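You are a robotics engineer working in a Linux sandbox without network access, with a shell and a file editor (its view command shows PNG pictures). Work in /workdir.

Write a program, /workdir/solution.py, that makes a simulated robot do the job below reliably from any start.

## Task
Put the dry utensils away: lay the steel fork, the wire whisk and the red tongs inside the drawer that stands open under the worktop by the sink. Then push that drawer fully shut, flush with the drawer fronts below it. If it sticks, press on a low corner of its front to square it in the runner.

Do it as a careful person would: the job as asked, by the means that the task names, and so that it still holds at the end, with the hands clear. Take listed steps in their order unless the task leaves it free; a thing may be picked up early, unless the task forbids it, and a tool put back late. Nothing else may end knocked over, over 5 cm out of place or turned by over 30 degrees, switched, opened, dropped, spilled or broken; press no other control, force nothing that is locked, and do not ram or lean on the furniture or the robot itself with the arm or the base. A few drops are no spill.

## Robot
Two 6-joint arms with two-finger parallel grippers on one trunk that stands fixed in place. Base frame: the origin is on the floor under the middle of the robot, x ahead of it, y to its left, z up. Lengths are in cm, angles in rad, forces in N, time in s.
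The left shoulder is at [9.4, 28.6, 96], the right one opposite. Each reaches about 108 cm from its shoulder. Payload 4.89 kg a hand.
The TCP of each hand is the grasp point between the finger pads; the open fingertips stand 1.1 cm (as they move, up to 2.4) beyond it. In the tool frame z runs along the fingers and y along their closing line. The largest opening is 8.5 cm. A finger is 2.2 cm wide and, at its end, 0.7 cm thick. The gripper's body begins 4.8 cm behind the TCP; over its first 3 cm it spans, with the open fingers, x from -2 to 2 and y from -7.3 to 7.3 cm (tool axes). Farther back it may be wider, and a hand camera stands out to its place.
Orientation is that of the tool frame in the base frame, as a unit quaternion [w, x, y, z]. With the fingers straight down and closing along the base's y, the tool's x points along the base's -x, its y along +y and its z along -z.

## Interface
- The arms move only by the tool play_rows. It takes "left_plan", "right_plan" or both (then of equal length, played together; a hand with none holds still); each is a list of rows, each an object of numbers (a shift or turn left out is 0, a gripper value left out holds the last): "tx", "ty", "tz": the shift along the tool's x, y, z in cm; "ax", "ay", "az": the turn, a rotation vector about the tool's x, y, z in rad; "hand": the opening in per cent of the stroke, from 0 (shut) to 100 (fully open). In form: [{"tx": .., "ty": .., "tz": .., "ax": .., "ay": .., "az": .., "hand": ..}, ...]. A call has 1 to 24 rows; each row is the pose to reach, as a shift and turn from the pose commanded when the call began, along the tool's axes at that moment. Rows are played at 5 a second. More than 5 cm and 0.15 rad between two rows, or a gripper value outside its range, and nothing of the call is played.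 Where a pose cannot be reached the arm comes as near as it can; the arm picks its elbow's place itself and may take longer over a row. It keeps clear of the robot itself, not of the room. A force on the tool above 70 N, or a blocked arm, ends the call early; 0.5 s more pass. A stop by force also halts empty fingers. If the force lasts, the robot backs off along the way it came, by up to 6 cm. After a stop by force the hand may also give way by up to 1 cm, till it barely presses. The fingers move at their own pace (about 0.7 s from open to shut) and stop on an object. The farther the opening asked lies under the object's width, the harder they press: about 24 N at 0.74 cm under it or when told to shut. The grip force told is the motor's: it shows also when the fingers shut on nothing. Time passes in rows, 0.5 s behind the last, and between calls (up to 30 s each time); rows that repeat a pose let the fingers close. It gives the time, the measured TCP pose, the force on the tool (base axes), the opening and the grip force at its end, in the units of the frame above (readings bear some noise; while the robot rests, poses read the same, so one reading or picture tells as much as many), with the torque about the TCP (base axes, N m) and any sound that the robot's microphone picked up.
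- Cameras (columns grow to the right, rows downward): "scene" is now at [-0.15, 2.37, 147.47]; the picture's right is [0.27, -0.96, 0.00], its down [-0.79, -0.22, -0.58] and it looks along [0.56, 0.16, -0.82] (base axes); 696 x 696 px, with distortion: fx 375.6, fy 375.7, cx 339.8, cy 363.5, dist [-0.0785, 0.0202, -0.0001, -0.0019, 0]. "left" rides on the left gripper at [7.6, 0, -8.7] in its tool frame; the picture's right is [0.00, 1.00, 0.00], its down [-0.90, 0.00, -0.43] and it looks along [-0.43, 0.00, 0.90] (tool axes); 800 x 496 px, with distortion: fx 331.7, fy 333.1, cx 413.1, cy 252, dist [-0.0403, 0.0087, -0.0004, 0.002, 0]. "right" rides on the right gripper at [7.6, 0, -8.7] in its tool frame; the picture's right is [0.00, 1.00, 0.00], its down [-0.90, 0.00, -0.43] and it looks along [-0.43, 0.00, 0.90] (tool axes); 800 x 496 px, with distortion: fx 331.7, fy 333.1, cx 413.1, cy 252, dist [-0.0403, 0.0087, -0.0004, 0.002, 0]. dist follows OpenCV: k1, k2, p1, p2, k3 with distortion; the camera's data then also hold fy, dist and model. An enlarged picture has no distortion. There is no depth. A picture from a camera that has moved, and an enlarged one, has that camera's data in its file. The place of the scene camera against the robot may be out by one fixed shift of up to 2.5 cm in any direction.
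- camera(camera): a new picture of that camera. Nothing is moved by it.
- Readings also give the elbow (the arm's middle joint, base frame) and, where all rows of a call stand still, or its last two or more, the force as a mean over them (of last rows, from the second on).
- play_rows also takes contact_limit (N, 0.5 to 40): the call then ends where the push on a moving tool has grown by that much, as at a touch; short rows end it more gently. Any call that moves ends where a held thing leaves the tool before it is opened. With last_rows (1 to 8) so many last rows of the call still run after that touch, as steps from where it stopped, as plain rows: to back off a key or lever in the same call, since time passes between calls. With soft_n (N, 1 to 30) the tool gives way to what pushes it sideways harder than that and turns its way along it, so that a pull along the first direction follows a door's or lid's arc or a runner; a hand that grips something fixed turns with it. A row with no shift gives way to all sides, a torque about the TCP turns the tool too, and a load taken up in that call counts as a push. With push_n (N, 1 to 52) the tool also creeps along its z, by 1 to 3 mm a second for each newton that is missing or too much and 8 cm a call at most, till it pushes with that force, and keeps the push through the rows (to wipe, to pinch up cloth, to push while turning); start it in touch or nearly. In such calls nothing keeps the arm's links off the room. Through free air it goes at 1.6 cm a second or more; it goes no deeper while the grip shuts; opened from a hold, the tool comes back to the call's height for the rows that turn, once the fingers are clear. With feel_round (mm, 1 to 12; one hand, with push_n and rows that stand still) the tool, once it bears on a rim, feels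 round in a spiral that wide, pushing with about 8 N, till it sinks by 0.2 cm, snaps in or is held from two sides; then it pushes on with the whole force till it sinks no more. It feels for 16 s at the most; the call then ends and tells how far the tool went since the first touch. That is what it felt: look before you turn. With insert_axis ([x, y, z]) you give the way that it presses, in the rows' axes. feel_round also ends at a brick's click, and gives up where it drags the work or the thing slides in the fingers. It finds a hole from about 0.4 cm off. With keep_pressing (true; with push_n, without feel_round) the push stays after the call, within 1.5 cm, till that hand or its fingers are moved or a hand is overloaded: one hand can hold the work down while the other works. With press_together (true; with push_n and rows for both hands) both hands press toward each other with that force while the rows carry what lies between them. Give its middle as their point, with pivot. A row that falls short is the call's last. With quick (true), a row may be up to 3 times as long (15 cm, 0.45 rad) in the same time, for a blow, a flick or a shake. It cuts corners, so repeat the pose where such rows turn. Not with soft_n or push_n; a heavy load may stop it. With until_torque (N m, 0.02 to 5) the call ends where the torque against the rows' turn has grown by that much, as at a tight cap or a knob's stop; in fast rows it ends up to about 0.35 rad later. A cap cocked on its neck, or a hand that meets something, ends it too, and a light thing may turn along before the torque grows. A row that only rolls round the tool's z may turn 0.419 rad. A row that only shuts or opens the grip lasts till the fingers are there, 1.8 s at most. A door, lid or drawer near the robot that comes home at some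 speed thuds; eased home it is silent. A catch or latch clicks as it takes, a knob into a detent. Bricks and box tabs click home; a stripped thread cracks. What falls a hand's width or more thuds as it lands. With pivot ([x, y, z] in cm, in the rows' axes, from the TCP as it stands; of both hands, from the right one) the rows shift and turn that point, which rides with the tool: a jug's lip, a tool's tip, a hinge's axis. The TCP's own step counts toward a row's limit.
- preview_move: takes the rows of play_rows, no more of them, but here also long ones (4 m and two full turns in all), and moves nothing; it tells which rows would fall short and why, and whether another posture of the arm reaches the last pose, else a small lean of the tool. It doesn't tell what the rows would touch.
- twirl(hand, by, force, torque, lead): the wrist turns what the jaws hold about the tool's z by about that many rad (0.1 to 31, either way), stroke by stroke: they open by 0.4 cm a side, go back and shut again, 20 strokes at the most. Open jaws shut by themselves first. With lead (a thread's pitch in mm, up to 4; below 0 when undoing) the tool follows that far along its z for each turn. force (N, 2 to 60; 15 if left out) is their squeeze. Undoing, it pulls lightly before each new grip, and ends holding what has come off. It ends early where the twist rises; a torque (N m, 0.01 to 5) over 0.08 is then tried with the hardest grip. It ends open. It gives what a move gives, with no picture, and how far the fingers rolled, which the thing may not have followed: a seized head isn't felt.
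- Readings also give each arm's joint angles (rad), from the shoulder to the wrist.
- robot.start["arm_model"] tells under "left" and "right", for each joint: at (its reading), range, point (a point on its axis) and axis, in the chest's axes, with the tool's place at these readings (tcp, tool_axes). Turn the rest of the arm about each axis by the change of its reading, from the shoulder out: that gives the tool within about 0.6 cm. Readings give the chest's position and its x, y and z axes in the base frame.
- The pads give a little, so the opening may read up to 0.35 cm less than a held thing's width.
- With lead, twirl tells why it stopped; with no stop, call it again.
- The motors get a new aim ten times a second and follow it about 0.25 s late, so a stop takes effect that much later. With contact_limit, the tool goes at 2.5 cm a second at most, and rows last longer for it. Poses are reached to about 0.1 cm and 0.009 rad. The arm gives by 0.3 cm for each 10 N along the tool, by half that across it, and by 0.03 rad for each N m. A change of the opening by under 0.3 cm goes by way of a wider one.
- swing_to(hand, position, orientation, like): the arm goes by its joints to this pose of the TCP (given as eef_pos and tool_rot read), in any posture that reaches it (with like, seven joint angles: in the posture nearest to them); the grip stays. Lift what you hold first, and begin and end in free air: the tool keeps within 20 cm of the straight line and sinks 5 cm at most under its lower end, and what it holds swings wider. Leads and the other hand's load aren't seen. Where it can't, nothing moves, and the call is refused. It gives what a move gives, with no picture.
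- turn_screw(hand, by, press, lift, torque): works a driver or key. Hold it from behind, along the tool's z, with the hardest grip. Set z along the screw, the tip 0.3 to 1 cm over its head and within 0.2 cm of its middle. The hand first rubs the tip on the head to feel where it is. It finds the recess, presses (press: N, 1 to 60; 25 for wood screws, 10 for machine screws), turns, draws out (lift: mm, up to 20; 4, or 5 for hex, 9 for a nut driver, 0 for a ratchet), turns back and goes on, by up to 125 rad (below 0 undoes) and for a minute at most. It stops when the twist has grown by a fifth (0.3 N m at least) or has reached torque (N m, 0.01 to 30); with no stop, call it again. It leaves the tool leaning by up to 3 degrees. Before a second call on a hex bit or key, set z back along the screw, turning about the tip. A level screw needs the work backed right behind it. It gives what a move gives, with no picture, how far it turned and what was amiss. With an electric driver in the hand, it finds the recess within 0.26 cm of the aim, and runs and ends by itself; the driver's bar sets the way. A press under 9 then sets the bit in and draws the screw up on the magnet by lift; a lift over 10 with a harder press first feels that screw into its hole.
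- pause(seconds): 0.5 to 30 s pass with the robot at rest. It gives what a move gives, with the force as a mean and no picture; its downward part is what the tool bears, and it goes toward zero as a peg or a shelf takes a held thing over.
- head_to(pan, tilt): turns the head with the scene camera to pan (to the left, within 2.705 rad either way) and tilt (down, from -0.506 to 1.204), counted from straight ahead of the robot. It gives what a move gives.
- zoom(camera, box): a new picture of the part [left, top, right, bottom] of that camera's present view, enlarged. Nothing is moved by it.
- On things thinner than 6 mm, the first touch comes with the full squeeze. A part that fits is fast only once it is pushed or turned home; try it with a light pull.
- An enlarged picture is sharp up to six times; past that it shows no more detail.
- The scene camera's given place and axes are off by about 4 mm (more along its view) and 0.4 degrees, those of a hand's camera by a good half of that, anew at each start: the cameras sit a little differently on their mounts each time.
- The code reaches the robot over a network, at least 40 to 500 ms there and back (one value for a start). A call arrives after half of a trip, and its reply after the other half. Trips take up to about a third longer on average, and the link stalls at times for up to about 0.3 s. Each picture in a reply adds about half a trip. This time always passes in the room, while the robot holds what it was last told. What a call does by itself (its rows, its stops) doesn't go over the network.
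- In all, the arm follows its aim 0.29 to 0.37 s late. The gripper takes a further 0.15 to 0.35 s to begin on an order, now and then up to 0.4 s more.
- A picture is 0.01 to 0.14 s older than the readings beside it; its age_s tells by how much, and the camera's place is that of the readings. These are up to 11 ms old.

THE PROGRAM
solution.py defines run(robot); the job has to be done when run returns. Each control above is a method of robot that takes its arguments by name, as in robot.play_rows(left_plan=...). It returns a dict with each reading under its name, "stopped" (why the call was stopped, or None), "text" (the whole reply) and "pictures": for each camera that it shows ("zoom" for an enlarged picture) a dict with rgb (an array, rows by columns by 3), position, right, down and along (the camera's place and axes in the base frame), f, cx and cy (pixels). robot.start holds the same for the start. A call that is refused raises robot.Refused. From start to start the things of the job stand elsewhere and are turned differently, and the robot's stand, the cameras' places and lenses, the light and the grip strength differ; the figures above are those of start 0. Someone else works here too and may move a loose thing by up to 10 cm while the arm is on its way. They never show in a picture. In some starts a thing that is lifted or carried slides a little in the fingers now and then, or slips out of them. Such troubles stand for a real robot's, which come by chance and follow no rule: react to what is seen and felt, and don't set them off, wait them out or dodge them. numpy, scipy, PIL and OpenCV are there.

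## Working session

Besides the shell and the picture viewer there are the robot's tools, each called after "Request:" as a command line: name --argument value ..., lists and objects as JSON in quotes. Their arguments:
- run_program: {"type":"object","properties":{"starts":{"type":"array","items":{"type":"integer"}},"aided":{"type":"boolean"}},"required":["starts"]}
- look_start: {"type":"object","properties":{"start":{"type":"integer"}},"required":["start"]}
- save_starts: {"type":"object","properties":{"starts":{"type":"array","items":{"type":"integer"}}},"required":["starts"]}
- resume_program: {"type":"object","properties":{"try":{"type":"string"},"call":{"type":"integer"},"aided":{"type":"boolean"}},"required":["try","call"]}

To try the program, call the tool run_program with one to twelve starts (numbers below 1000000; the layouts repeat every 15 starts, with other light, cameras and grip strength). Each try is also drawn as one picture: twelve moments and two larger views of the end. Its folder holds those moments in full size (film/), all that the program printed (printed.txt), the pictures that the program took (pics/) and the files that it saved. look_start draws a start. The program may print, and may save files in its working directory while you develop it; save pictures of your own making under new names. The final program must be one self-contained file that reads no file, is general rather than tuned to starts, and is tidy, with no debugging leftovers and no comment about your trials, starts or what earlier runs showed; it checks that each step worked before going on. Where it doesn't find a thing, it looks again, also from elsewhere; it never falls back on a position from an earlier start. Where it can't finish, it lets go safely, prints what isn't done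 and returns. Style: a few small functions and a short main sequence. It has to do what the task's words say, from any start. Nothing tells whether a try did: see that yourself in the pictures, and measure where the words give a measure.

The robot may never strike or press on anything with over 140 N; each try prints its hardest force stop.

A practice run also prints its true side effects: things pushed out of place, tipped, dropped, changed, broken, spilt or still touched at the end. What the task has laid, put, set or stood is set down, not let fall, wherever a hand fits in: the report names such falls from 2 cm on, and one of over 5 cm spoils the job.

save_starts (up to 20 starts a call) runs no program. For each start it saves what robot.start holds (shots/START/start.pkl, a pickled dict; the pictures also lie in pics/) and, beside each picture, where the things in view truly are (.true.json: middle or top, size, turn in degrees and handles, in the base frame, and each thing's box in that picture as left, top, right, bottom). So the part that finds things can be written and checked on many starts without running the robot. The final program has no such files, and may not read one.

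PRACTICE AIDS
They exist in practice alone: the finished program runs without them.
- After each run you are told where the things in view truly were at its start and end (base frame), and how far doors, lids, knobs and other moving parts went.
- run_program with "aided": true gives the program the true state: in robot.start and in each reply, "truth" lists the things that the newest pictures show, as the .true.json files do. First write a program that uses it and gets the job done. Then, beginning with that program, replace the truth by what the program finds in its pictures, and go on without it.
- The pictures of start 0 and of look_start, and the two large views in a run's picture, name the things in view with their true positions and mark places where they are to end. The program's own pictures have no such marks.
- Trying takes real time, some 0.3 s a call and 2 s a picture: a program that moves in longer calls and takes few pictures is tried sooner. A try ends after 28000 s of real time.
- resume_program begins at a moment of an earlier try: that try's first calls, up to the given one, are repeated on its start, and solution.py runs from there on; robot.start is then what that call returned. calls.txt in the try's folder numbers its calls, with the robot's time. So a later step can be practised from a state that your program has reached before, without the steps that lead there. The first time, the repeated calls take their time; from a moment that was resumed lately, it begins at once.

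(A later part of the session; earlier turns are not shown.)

```bash
cd /workdir; sed -n 1,560p dev/main.py
```

```text
"""Lays the fork, the whisk and the tongs in the open drawer by the sink, then pushes it shut."""
import contextlib
import itertools
from dataclasses import dataclass

import cv2
import numpy as np
from numpy.lib.stride_tricks import sliding_window_view
from scipy.ndimage import maximum_filter
from scipy.spatial.transform import Rotation

# The kitchen frame has its origin on the floor under the worktop's front edge, in the middle of
# the drawer: x runs along the edge to the right, y into the cupboard, z up. Lengths are in cm.
WORKTOP, WORKTOP_UNDERSIDE, OVERHANG, WORKTOP_END = 91.0, 88.0, 4.0, 33.0
FLOOR, RIM, INNER, OUTER = 76.8, 84.4, 25.65, 26.85      # the drawer's box: heights, half widths
FRONT_LOW, FRONT_TOP, FRONT_HALF, FRONT_THICK = 73.5, 86.8, 29.8, 1.8
BAR_HEIGHT, BAR_HALF, BAR_STAND = 80.5, 10.0, 3.8        # the drawer's handle
RACK_X, RACK_Y, RACK_CORNER = 21.0, 16.0, 2.5            # the dish rack: half sides, radius of its corners
RACK_FEET, RACK_HEIGHT = 2.0, 12.5

UPPER_ARM, FOREARM, WRIST_SIDE, WRIST_LINK, HAND_LENGTH = 42.5, 39.2, 13.3, 10.0, 24.2
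ROBOT_BODY = [[-13, 16, -56, 56, 70, 80], [-5, 3, -3, 3, 80, 140], [-10, 6, -8, 8, 140, 160]]
FULL_OPENING, EMPTY_GRIP = 8.5, 0.12
FINGERS_DOWN = np.diag([-1.0, 1.0, -1.0])
UP = np.array([0.0, 0.0, 1.0])
AHEAD, RAISE = np.eye(6)[1:3]                            # changes of a pose: toward the cupboard, upward

SURE_FIT, GOOD_FIT, FAIR_FIT = 0.75, 0.62, 0.55          # scores: beyond doubt, found, likely
VIEWPOINTS = ((0, 0), (-20, -8), (20, -8))               # where to look from, beside the place looked at


@dataclass(frozen=True)
class Utensil:
    """Sizes along the utensil's own x, which runs from its middle toward its head."""
    name: str
    profile: tuple      # (x, half width, height of the centre line)
    grips: tuple        # where it may be held, the balance point first
    squeezed: float     # its greatest width in the fingers
    play: float         # the least room to leave between it and the open fingers, both sides together
    roll_cost: float    # how badly it takes a hand that leans across it
    spot: tuple         # the place that is kept for it in the drawer

    def line(self, xs, share=1.0, beside=0.0):
        """Points on its outline, on a share of it, or beside it."""
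        x, half, height = np.transpose(self.profile)
        return np.column_stack([xs, share * np.interp(xs, x, half) + beside, np.interp(xs, x, height)])

    def balls(self, places):
        """Balls [x, y, z, radius] that cover it where it lies at these places."""
        x, half, height = self.line(np.linspace(self.profile[0][0], self.profile[-1][0], 25)).T
        centres = places[..., None, :3] + x[:, None] * level(places[..., None, 3]) + np.outer(height, UP)
        return with_radii(centres, half)


FORK = Utensil('fork', ((-9.6, 0.55, 0.3), (-5, 0.5, 0.8), (1, 0.35, 1.1), (4.3, 1.2, 0.4), (7, 1.2, 0.6),
                        (9.8, 1.15, 2.0)),
               (-1.3, 0.7, -3.8, -6.5, 5.8), 2.4, 1.2, 25.0, (-15.5, -12, FLOOR, 2.35))
WHISK = Utensil('whisk', ((-13, 1.05, 1.05), (-2.2, 1.05, 1.8), (-1, 0.55, 1.9), (2, 1.0, 2.1), (7, 2.25, 2.45),
                          (10, 2.65, 2.65), (12.5, 2.2, 2.8), (14.3, 0.8, 2.95)),
                (-4, -6, -8, 1.5, -10.5), 2.0, 1.9, 3.0, (8, -15.5, FLOOR, -0.26))
TONGS = Utensil('tongs', ((-13.6, 0.8, 1.5), (-10.5, 1.0, 1.5), (13.2, 3.5, 1.5)),
                (-1, -3, 1, -6, -8.5), 1.3, 1.8, 6.0, (8, -9, FLOOR, 2.88))
UTENSILS = (FORK, WHISK, TONGS)


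class Trouble(Exception):
    """A step did not work; the text says why."""


# ---------------------------------------------------------------- geometry
# A pose of a hand is [x, y, z, lean about x, lean about y, yaw]. A place of a thing or a frame is
# [x, y, z of what it lies on, heading]. An area is [x0, x1, y0, y1, z].

def wrap(angle):
    return (angle + np.pi) % (2 * np.pi) - np.pi


def unit(v):
    return v / np.maximum(np.linalg.norm(v, axis=-1, keepdims=True), 1e-9)


def level(angle):
    """The level unit vector with this heading."""
    return np.stack([np.cos(angle), np.sin(angle), np.zeros_like(angle)], -1)


def turn(angle):
    return Rotation.from_rotvec(np.multiply.outer(angle, UP)).as_matrix()


def same_place(a, b):
    return np.linalg.norm(a[:3] - b[:3]) < 2 and abs(wrap(a[3] - b[3])) < 0.2


def from_frame(frame, points):
    return points @ turn(frame[3]).T + frame[:3]


def into_frame(frame, points):
    return (points - frame[:3]) @ turn(frame[3])


def tool_axes(pose):
    return Rotation.from_rotvec(pose[..., 3:] * [1, 1, 0]).as_matrix() @ turn(pose[..., 5]) @ FINGERS_DOWN


def pose_from(position, axes):
    lean = unit(np.cross(-UP, axes[:, 2])) * np.arccos(np.clip(-axes[2, 2], -1, 1))
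    upright = Rotation.from_rotvec(-lean).as_matrix() @ axes @ FINGERS_DOWN
    return np.array([*position, *lean[:2], np.arctan2(upright[1, 0], upright[0, 0])])


def backed_off(pose, by):
    return np.concatenate([pose[..., :3] - by * tool_axes(pose)[..., 2], pose[..., 3:]], -1)


def raised_to(pose, height):
    return pose + RAISE * max(height - pose[2], 0)


def steps(start, goal, shift, rotation):
    count = max(np.linalg.norm(goal[:3] - start[:3]) / shift, np.linalg.norm(goal[3:] - start[3:]) / rotation)
    return np.linspace(start, goal, int(count) + 2)[1:]


def tip_length(opening):
    """How far the fingertips stand beyond the TCP."""
    return np.interp(opening, [0, 2, 3.5, 5, 7, 8.5], [2.35, 2.37, 2.28, 2.09, 1.63, 1.1])


def fingertips(opening):
    return np.array([[x, y * (opening / 2 + 0.7), tip_length(opening)] for x in (-1.1, 1.1) for y in (-1, 1)])


def hand_balls(opening):
    """Balls in the tool frame that cover the hand above its fingertips, the lowest two first."""
    gap = opening / 2
    finger = [(gap + 0.4, tip_length(opening) - 1.6, 0.9), (gap + 1, -1.5, 1.3), (gap + 2.2, -3.5, 1.6),
              (5.4, -6.5, 1.9)]
    return np.array([(0, side * y, z, r) for y, z, r in finger for side in (-1, 1)]
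                    + [(0, 0, -z, 4.3) for z in (11, 15, 19, 23, 27)] + [(8.4, 0, -10.4, 2.2), (-4.3, 0, -10.5, 2.4)])


def hand_outlines(opening):
    """Corners in the tool frame of the parts of the hand that its own camera sees."""
    gap, tip = opening / 2, tip_length(opening)
    pad = [(gap - 0.25, tip + 0.3), (gap + 1.1, tip + 0.3), (gap - 0.25, tip - 4.2), (gap + 1.7, tip - 4.2)]
    link = [(gap - 0.3, tip - 3.6), (gap + 2.6, tip - 3.6), (7.6, -6.2), (1.2, -7)]
    palm = [(0, -4.3), (4, -4.3), (0, -7), (4, -7)]
    return np.array([[(x, side * y, z) for x in (-1.4, 1.4) for y, z in part]
                     for side in (-1, 1) for part in (pad, link, palm)])


def with_radii(centres, radii):
    return np.concatenate([centres, np.broadcast_to(radii, centres.shape[:-1])[..., None]], -1)


def gap_to_boxes(balls, boxes, frame=np.zeros(4)):
    """Least distance of each set of balls to boxes [x0, x1, y0, y1, z0, z1] that stand in a frame."""
    points, boxes = into_frame(frame, balls[..., :3])[..., None, :], np.array(boxes, float)
    out = np.maximum(boxes[:, 0::2] - points, points - boxes[:, 1::2])
    distance = np.linalg.norm(np.maximum(out, 0), axis=-1) + np.minimum(out.max(-1), 0)
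    return (distance - balls[..., 3:]).min((-1, -2))


def gap_to_balls(balls, others):
    distance = np.linalg.norm(balls[..., None, :3] - others[:, :3], axis=-1)
    return (distance - balls[..., 3:] - others[:, 3]).min((-1, -2))


# ---------------------------------------------------------------- what things look like
# A pattern is a list of parts that must all fit. A part is an array of marks [x, y, z, direction,
# weights]; the weights ask for an edge in that direction, for any texture, and for colour.

EDGE, TEXTURE, COLOUR = np.eye(3)


def marks(weights, *lines, spacing=0.8, slant=None):
    """Marks along polylines; with slant, they ask for edges that spread from the x axis at that angle."""
    rows = []
    for line in lines:
        for a, b in zip(np.array(line), np.array(line[1:])):
            count = max(round(np.linalg.norm(b - a) / spacing), 1)
            direction = np.arctan2(*(b - a)[1::-1]) if slant is None else slant * np.sign(a[1])
            rows += [[*(a + (b - a) * (k + 0.5) / count), direction] for k in range(count)]
    return np.hstack([rows, np.tile(weights / len(rows), (len(rows), 1))])


def mirrored(part, flip=(1, -1)):
    return part * [*flip, 1, -1, 1, 1, 1]


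def both_sides(*parts):
    half = np.vstack(parts) * [1, 1, 1, 1, 0.5, 0.5, 0.5]
    return np.vstack([half, mirrored(half)])


def bare_beside(thing, xs):
    return marks(-0.3 * TEXTURE, thing.line(xs, beside=1.3), spacing=1.2)


def of_steel(thing, parts):
    """The parts, each also asking for no colour along its stretch of the centre line."""
    stretches = [part[part[:, 4] > 0, 0] for part in parts]
    return [np.vstack([part, marks(-COLOUR, thing.line([xs.min(), xs.max()], 0))])
            for part, xs in zip(parts, stretches)]


def fork_pattern():
    line = FORK.line
    shoulder = marks(1.7 * EDGE, line([1.8, 4]), spacing=0.4, slant=np.pi / 4)
    return [both_sides(marks(1.1 * EDGE, line([-9.3, -5], 0.8)), bare_beside(FORK, [-9, -5]),
                       marks(-0.6 * EDGE, line([-12, -10.2], 0.8))),
            both_sides(marks(1.1 * EDGE, line([-4, 1.2], 0.8)), bare_beside(FORK, [-4, 1])),
            shoulder, mirrored(shoulder),
            both_sides(marks(0.7 * EDGE + 0.4 * TEXTURE, line([5.4, 7, 9.4]), line([5.4, 7, 9.4], 0.33)),
                       bare_beside(FORK, [5, 9]), marks(-0.6 * EDGE, line([10.6, 12.4], 0.6)))]


def fork_on_edge_pattern():
    """A thin S; its neck and tines ask for more slant than they have, so that straight lines don't fit."""
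    handle = marks(0.85 * EDGE - COLOUR, [(-9.4, 0.9, 0.6), (-4, 0.45, 0.6), (2, 0, 0.8)], spacing=0.5)
    neck = marks(1.15 * EDGE - COLOUR, [(2.1, 0.05, 0.8), (5.4, 0.95, 1.2)], spacing=0.5)
    tines = marks(EDGE - COLOUR, [(6.4, 0.85, 1.2), (9.6, -1, 1.2)], spacing=0.5)
    neck[:, 3], tines[:, 3] = 0.6, -0.7
    aside = np.array([0, 1.8, 0])
    return [np.vstack([part, marks(-0.3 * TEXTURE, ends + aside, ends - aside),
                       marks(-COLOUR, ends + aside / 3, ends - aside / 3)])
            for part, ends in ((part, part[[0, -1], :3]) for part in (handle, neck, tines))]


def whisk_pattern():
    line = WHISK.line
    return [both_sides(marks(1.3 * EDGE, line([-12.4, -2.8]), line([-12.4, -2.8], 0.6), spacing=1.2),
                       marks(0.4 * EDGE, [(-13.1, 0, 1.2), (-13.1, 0.6, 1.2)], [(-2, 0, 2.2), (-2, 0.5, 2.2)]),
                       bare_beside(WHISK, [-12.4, -2.8]), marks(-0.4 * EDGE, line([-15.5, -13.5]))),
            both_sides(marks(1.2 * EDGE, line([-1, 2, 4], 0.5)), bare_beside(WHISK, [-1, 2, 4])),
            both_sides(marks(2.4 * EDGE, line([1, 2, 7]), line([1, 2, 7], 0.6), slant=np.pi / 4)),
            both_sides(marks(1.3 * EDGE, line([5, 7, 10, 12], 0.85), line([5, 7, 10, 12], 0.3)),
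                       bare_beside(WHISK, [5, 7, 10, 12.5])),
            both_sides(marks(1.6 * EDGE, line([11.5, 12.5, 14], 0.9), line([11.5, 12.5, 14], 0.5), slant=-np.pi / 4))]


def tongs_pattern():
    line = TONGS.line
    arm = np.vstack([marks(COLOUR, line([-10.6, 3.4], beside=-0.2)),
                     marks(-0.4 * COLOUR, line([4.2, 7.4], beside=-0.2)),
                     marks(-0.5 * COLOUR, line([-10, 3], beside=1.7), spacing=1.5)])
    tips = both_sides(marks(COLOUR, line([8.3, 13.2], beside=-0.2)),
                      marks(-0.5 * COLOUR, line([8, 13], 0.2), line([14, 15.5])))
    return [arm, mirrored(arm), tips]


def drawer_pattern():
    """Seen at the height of its rim, from the middle of its face."""
    top, bar = FRONT_TOP - RIM, BAR_HEIGHT - RIM
    side = marks(EDGE, *([(x, 3, 0), (x, 20, 0)] for x in (INNER, OUTER)), spacing=2)
    front = marks(EDGE, *([(0, y, top), (FRONT_HALF, y, top)] for y in (0, FRONT_THICK)),
                  [(0, 3, 0), (INNER, 3, 0)], spacing=3)
    handle = marks(EDGE, *([(-BAR_HALF, y - BAR_STAND, bar), (BAR_HALF, y - BAR_STAND, bar)] for y in (-0.5, 0.5)),
                   spacing=2)
    return [side, mirrored(side, (-1, 1)), front, mirrored(front, (-1, 1)), handle]


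def worktop_edge_pattern():
    return [marks(EDGE, *([(x, 0, z - RIM), (x + 25, 0, z - RIM)] for z in (WORKTOP, WORKTOP_UNDERSIDE)), spacing=2)
            for x in (-25, 0)]


def rack_pattern():
    """Its upper rim."""
    x, y = RACK_X - 0.3, RACK_Y - 0.3
    side, front = (marks(EDGE, line, spacing=1.5) for line in ([(x, 2 - y, 0), (x, y - 2, 0)],
                                                               [(2 - x, -y, 0), (x - 2, -y, 0)]))
    return [side, mirrored(side, (-1, 1)), front, mirrored(front)]


PATTERNS = {FORK: of_steel(FORK, fork_pattern()), WHISK: of_steel(WHISK, whisk_pattern()), TONGS: tongs_pattern()}
TIPPED_OVER = {FORK: [fork_on_edge_pattern(), list(map(mirrored, fork_on_edge_pattern()))], WHISK: [], TONGS: []}


# ---------------------------------------------------------------- finding patterns in pictures

class Picture:
    """A camera's picture, placed in the kitchen frame; outlines are of what hides parts of it."""

    def __init__(self, data, base, outlines=()):
        self.data, self.rgb = data, data['rgb']
        self.eye = from_frame(base, data['position'])
        self.axes = turn(base[3]) @ np.column_stack([data[name] for name in ('right', 'down', 'along')])
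        self.clear = np.ones(self.rgb.shape[:2], np.float32)
        for outline in outlines:
            cv2.fillConvexPoly(self.clear, cv2.convexHull(self.pixels(outline).astype(np.int32)), 0)

    def pixels(self, points):
        data, seen = self.data, (points - self.eye) @ self.axes
        x, y = np.moveaxis(np.clip(seen[..., :2] / np.maximum(seen[..., 2:], 0.1), -2, 2), -1, 0)
        k1, k2, p1, p2, k3 = data.get('dist', np.zeros(5))
        r2 = x * x + y * y
        radial = 1 + r2 * (k1 + r2 * (k2 + r2 * k3))
        x, y = x * radial + 2 * p1 * x * y + p2 * (r2 + 2 * x * x), y * radial + 2 * p2 * x * y + p1 * (r2 + 2 * y * y)
        return np.float32(np.stack([data['cx'] + data['f'] * x, data['cy'] + data.get('fy', data['f']) * y], -1))


class Layer:
    """What a picture shows just above a level surface: red is its colour, or with steel, any hue is."""

    def __init__(self, picture, z, steel=False, in_sight=None):
        self.picture, self.z, self.in_sight = picture, z, in_sight
        self.faint = 0.028 if steel else 0.012
        tint = np.log(np.float32(picture.rgb) + 8)
        tint -= tint.mean(-1, keepdims=True)
        tint -= np.median(tint[::8, ::8], (0, 1))
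        grey = cv2.cvtColor(picture.rgb, cv2.COLOR_RGB2GRAY)
        shade = np.log(np.float32(grey) + 30)
        if steel:
            size = 2 * min(int(2.35 * picture.data['f'] / (picture.eye[2] - z)), 100) + 1
            shade -= np.log(np.float32(cv2.medianBlur(grey, size)) + 30)
        down, across = np.gradient(cv2.GaussianBlur(shade, (0, 0), 0.7))
        colour = np.ptp(tint, axis=-1) if steel else tint[..., 0] - tint[..., 1:].max(-1)
        self.features = np.dstack([across**2, across * down, down**2, np.clip((colour - 0.5) / 0.4, 0, 1)])

    def in_view(self, points):
        clear = cv2.remap(self.picture.clear, self.picture.pixels(points), None, cv2.INTER_NEAREST)
        return clear * self.in_sight(points) if self.in_sight else clear

    def shown(self, pattern, place):
        """As much of the pattern as is in view when it lies at this place."""
        parts = []
        for part in pattern:
            seen = self.in_view(from_frame(place, part[None, :, :3]))[0] > 0
            share = np.maximum(part[seen, 4:], 0).sum() / np.maximum(part[:, 4:], 0).sum()
            if share > 0.35:
                parts.append(np.hstack([part[seen, :4], part[seen, 4:] / share]))
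        return parts or pattern

    def maps(self, features, points):
        """Over a level grid of points: edge direction (as a doubled angle), texture, colour, and what is in view."""
        pixels = self.picture.pixels(points)
        uu, uv, vv, colour = cv2.split(cv2.remap(features, pixels, None, cv2.INTER_LINEAR))
        by_y, by_x = np.gradient(pixels, axis=(0, 1))
        u, v = np.moveaxis(by_x + 1j * by_y, -1, 0)
        total = uu * abs(u)**2 + 2 * uv * (u * v.conj()).real + vv * abs(v)**2
        texture = (uu + vv) / (uu + vv + self.faint**2)
        edge = -(uu * u * u + 2 * uv * u * v + vv * v * v) / (total + 1e-9) * texture
        return np.float32([edge.real, edge.imag, texture, colour, np.ones_like(colour)]) * self.in_view(points)

    def scores(self, pattern, xs, ys, headings):
        """How well the pattern fits, from 0 to about 1, for each heading, y and x of its origin."""
        cell, every = xs[1] - xs[0], np.vstack(pattern)
        reach = int(np.linalg.norm(every[:, :2], axis=1).max() / cell) + 2
        x, y = np.meshgrid(*(v[0] + cell * np.arange(-reach, len(v) + reach) for v in (xs, ys)))
        heights, storey = np.unique(np.round(every[:, 2] / 0.4) * 0.4, return_inverse=True)
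        distance = np.linalg.norm(self.picture.eye - [xs.mean(), ys.mean(), self.z])
        features = cv2.GaussianBlur(self.features, (0, 0), max(0.37 * cell * self.picture.data['f'] / distance, 0.7))
        maps = np.array([self.maps(features, np.dstack([x, y, np.full_like(x, self.z + h)])) for h in heights])
        windows = sliding_window_view(maps, (len(ys), len(xs)), axis=(2, 3))
        in_part = np.repeat(np.eye(len(pattern)), [len(part) for part in pattern], 1)
        share = in_part * np.maximum(every[:, 4:], 0).sum(1)
        result = []
        for heading in headings:
            column, row, _ = np.round(every[:, :3] @ turn(heading).T / cell).astype(int).T + reach
            weights = np.hstack([every[:, 4:5] * level(2 * (every[:, 3] + heading))[:, :2], every[:, 5:]])
            fit = np.tensordot(np.float32(in_part[..., None] * weights), windows[storey, :4, row, column], 2)
            in_view = np.tensordot(np.float32(share / share.sum(1)[:, None]), windows[storey, 4, row, column], 1)
            result.append(np.exp(np.log(np.clip(fit / np.maximum(in_view, 0.7), 0, 1) + 0.05).mean(0)))
        return np.array(result)

    def match(self, pattern, area, headings=(-np.pi, np.pi), cell=0.5):
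        """The score and place of the pattern's best fit within the area."""
        step = 1.5 * cell / np.linalg.norm(np.vstack(pattern)[:, :2], axis=1).max()
        xs, ys, angles = np.arange(*area[:2], cell), np.arange(*area[2:4], cell), np.arange(*headings, 1.5 * step)
        coarse = self.scores(pattern, xs, ys, angles)
        peaks, near, fits = np.argwhere(coarse == maximum_filter(coarse, 5)), np.linspace(-2, 2, 13), []
        for k, row, column in peaks[np.argsort(-coarse[tuple(peaks.T)])[:5]]:
            x, y, angle = xs[column] + cell * near, ys[row] + cell * near, angles[k] + 0.75 * step * near[::2]
            fine = self.scores(pattern, x, y, angle)
            weight = np.maximum(fine - 0.96 * fine.max(), 0)
            angle, y, x = (np.average(v, weights=weight) for v in np.meshgrid(angle, y, x, indexing='ij'))
            fits.append((fine.max(), np.array([x, y, self.z, wrap(angle)])))
        return max(fits, key=lambda fit: fit[0])


# ---------------------------------------------------------------- the robot in the kitchen

class World:
    """The robot's newest readings and what has been seen of the kitchen, in the kitchen frame."""

    def __init__(self, robot):
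        self.robot, self.readings = robot, dict(robot.start)
        self.base = np.zeros(4)     # the place of the robot's base frame
        self.face = None            # the y of the drawer's face
        self.rack = None
        self.places = {}
        self.arms = [Arm(self, 'left'), Arm(self, 'right')]

    def call(self, control, **arguments):
        try:
            reply = getattr(self.robot, control)(**arguments)
        except self.robot.Refused as refusal:
            raise Trouble(f'{control} was refused: {refusal}') from refusal
        self.readings.update(reply)
        return reply

    def furniture(self, with_drawer):
        """Boxes to keep out of: worktop, cupboard, side wall, the back of the worktop, the tap, the drawer."""
        face = self.face
        fixed = [[-300, 300, 0, 99, WORKTOP_UNDERSIDE, WORKTOP], [-300, 300, OVERHANG, 99, 0, WORKTOP],
                 [WORKTOP_END, 300, -300, 300, 0, 300], [-300, 300, 46, 300, 0, 300], [-300, -62, 32, 99, 0, 131]]
        drawer = [[-FRONT_HALF, FRONT_HALF, face, face + FRONT_THICK, FRONT_LOW, FRONT_TOP],
                  [-BAR_HALF, BAR_HALF, face - BAR_STAND - 0.6, face, BAR_HEIGHT - 0.6, BAR_HEIGHT + 0.6],
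                  [-OUTER, OUTER, face, face + 3, FLOOR, RIM], [-OUTER, OUTER, face, 9, FRONT_LOW, FLOOR],
                  [-OUTER, -INNER, face, 9, FLOOR, RIM], [INNER, OUTER, face, 9, FLOOR, RIM]]
        return fixed + drawer if with_drawer else fixed

    def in_sight(self, points, eye, but):
        """Which points on the worktop or in the drawer nothing known hides from the eye."""
        def at_height(z):
            return points + (eye - points) * (z - points[..., 2:]) / (eye[2] - points[..., 2:])
        if points[..., 2].min() > RIM:
            off_edge = abs(at_height(WORKTOP)[..., 1]) > 0.5       # the worktop's edge looks like a steel handle
            shown = (off_edge | (but is TONGS)) & (points[..., 0] < WORKTOP_END)
            for z in np.linspace(RACK_FEET, RACK_HEIGHT, 5) if self.rack is not None else ():
                beyond = abs(into_frame(self.rack, at_height(WORKTOP + z))[..., :2]) - [RACK_X, RACK_Y] + RACK_CORNER
                shown &= np.linalg.norm(np.maximum(beyond, 0), axis=-1) > RACK_CORNER + 0.1
        else:
            shown = ((at_height(WORKTOP)[..., 1] < 0) & (at_height(FRONT_TOP)[..., 1] > self.face + FRONT_THICK)
                     & (abs(at_height(RIM)[..., 0]) < INNER) & (abs(at_height(FLOOR)[..., 0]) < INNER - 1)
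                     & (at_height(FLOOR)[..., 1] > self.face + 4))
        for thing, place in self.places.items():
            if thing is not but and TONGS not in (thing, but):
                x, half, _ = np.transpose(thing.profile)
                local = into_frame(place, at_height(place[2] + 1.5))
                shown &= abs(local[..., 1]) > np.interp(local[..., 0], x, half + 0.7, left=-1, right=-1)
        return shown


class Arm:
    def __init__(self, world, side):
        self.world, self.side, self.inward = world, side, 1 if side == 'right' else -1
        self.mount = np.add(world.readings['chest position'], world.readings['arm_model'][side]['point'][0])
        self.camera, pose = Picture(world.readings['pictures'][side], world.base), self.pose()
        self.camera.eye = (self.camera.eye - pose[:3]) @ tool_axes(pose)     # from here on in the tool frame
        self.camera.axes = tool_axes(pose).T @ self.camera.axes

    @property
    def other(self):
        return next(arm for arm in self.world.arms if arm is not self)

    @property
    def opening(self):
        return self.world.readings[f'{self.side}_grip_width']

    def pose(self):
        readings, base = self.world.readings, self.world.base
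        w, x, y, z = readings[f'{self.side}_tool_rot']
        axes = turn(base[3]) @ Rotation.from_quat([x, y, z, w]).as_matrix()
        return self.unwound(pose_from(from_frame(base, readings[f'{self.side}_eef_pos']), axes))

    def joints(self, pose):
        """Where the arm's joints stand for poses of the hand; a strain above 0 is too near their limits."""
        axes, mount = tool_axes(pose), from_frame(self.world.base, self.mount)
        wrist = pose[..., :3] - HAND_LENGTH * axes[..., 2]
        x, y, _ = np.moveaxis(wrist - mount, -1, 0)
        bearing = np.arctan2(y, x) - self.inward * np.arcsin(np.minimum(WRIST_SIDE / np.hypot(x, y), 1))
        left = level(bearing + np.pi / 2)
        link = np.cross(axes[..., 2], left)
        forearm_end = wrist - WRIST_LINK * unit(link) - self.inward * WRIST_SIDE * left
        out, up = ((forearm_end - mount) * level(bearing)).sum(-1), forearm_end[..., 2] - mount[2]
        span = np.hypot(out, up)
        bend = np.arccos(np.minimum((span**2 + UPPER_ARM**2 - FOREARM**2) / (2 * span * UPPER_ARM), 1))
        rise = (np.arctan2(up, out) + bend)[..., None]
        elbow = mount + UPPER_ARM * (level(bearing) * np.cos(rise) + UP * np.sin(rise))
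        twist = np.arctan2(-(link * axes[..., 1]).sum(-1), -(link * axes[..., 0]).sum(-1))
        strain = np.max([span + 0.8 - UPPER_ARM - FOREARM, 20 - span, 3 - out, 10 * (np.abs(twist) - 2.92),
                         10 * (0.4 - np.linalg.norm(link, axis=-1))], 0)
        yaw = self.world.base[3] + wrap(bearing - self.world.base[3]) + twist
        return dict(mount=mount, elbow=elbow, forearm_end=forearm_end, wrist=wrist, link=unit(link),
                    inward=self.inward * left, yaw=yaw, span=span, strain=strain)

    def strain_now(self):
        return max(self.joints(self.pose())['strain'], 0)

    def unwound(self, pose):
        """The same pose, with its yaw counted within the wrist's range."""
        yaw = self.joints(pose)['yaw']
        return np.concatenate([pose[..., :5], (yaw + wrap(pose[..., 5] - yaw))[..., None]], -1)

    def balls(self, poses, in_hand):
        """Balls that cover the links, and the given balls of the tool frame, at each of the poses."""
        j = self.joints(poses)
        corner = j['forearm_end'] + WRIST_SIDE * j['inward']
        links = [(j['elbow'] + 14 * j['inward'], j['mount'] + 14 * j['inward'], 5, 7.0),
                 (j['elbow'], j['forearm_end'], 7, 5.5), (j['forearm_end'] - 2 * j['inward'], corner, 4, 5.0),
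                 (corner - 2 * j['link'], j['wrist'], 3, 5.0)]
        hand = poses[:, None, :3] + in_hand[:, :3] @ tool_axes(poses).transpose(0, 2, 1)
        return np.hstack([with_radii(np.linspace(a, b, count, axis=1), radius) for a, b, count, radius in links]
                         + [with_radii(hand, in_hand[:, 3])])

    def room(self, poses, in_hand, but=None, with_drawer=True, with_other=False, leeway=0.0):
        """The clearance of arm and hand at each of the poses; far below 0 where the strain exceeds the leeway."""
        world, able, room = self.world, self.joints(poses)['strain'] < leeway, np.full(len(poses), -99.0)
        if able.any():
            balls = self.balls(poses[able], in_hand)
            gaps = [gap_to_boxes(balls, world.furniture(with_drawer)), gap_to_boxes(balls, ROBOT_BODY, world.base) - 1]
            gaps += [gap_to_balls(balls, thing.balls(place)) + 0.2
                     for thing, place in world.places.items() if thing is not but and (with_drawer or place[2] > RIM)]
            if world.rack is not None:
                gaps.append(gap_to_boxes(balls, [[-RACK_X, RACK_X, -RACK_Y, RACK_Y, 0, RACK_HEIGHT]], world.rack))
            if with_other:
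                other = self.other.balls(self.other.pose()[None], hand_balls(FULL_OPENING))[0]
                gaps.append(gap_to_balls(balls, other) - 3)
            room[able] = np.min(gaps, 0)
        return room

    def along(self, route, shift):
        """Poses on the straight lines between those of the route."""
        route = self.unwound(np.array(route))
        return np.vstack([route[:1]] + [steps(a, b, shift, 0.06 * shift) for a, b in zip(route, route[1:])])

    def route_room(self, route, in_hand, **options):
        return self.room(self.along(route, 2.0), in_hand, **options)

    def go(self, goal, shift=4.0, **options):
        """Moves in a straight line, by that shift a row; gives the reason if it was stopped."""
        goal = self.unwound(goal)
        for _ in range(8):
            now = self.pose()
            poses, axes = steps(now, goal, shift, 0.03 * shift), tool_axes(now)
            moves = np.hstack([(poses[:, :3] - now[:3]) @ axes,
                               Rotation.from_matrix(axes.T @ tool_axes(poses)).as_rotvec()])
            rows = [dict(zip(('tx', 'ty', 'tz', 'ax', 'ay', 'az'), move.tolist())) for move in moves[:24]]
            stopped = self.world.call('play_rows', **{f'{self.side}_plan': rows}, **options)['stopped']
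            if stopped or len(poses) <= 24:
                return stopped
        return 'it does not get there'

    def follow(self, *route, **options):
        for goal in route:
            stopped = self.go(goal, **options)
            if stopped or np.linalg.norm(self.pose()[:3] - goal[:3]) > 1.0:
                raise Trouble(f'the {self.side} hand was held up: {stopped or "it fell short"}')

    def grip(self, opening):
        if abs(opening - self.opening) > 0.2:
            self.world.call('play_rows', **{f'{self.side}_plan': [{'hand': float(100 * opening / FULL_OPENING)}]})

    def route_to(self, goal):
        """Poses that lead the empty hand to the goal: straight, or raised and by a detour."""
        now, goal, routes, leeway = self.pose(), self.unwound(goal), [[goal]], self.strain_now() + 0.2
        for height in (108, 118, 130, 98):
            a, b = raised_to(now, height), raised_to(goal, height)
            detours = [np.array([x, y, height, 0, 0, (a[5] + b[5]) / 2]) for x in (-5, -25, -50) for y in (-5, -20)]
            routes += [[a, goal], [b, goal], [a, b, goal]] + [[a, detour, b, goal] for detour in detours]
        for margin, route in itertools.product((2.5, 1.0), routes):
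            room = self.route_room([now] + route, hand_balls(self.opening), with_other=True, leeway=leeway)
            if room[-1] > 0 and room.min() > min(margin, room[0] - 0.5, room[-1] - 0.5):
                return route
        raise Trouble(f'there is no clear way for the {self.side} hand')
```

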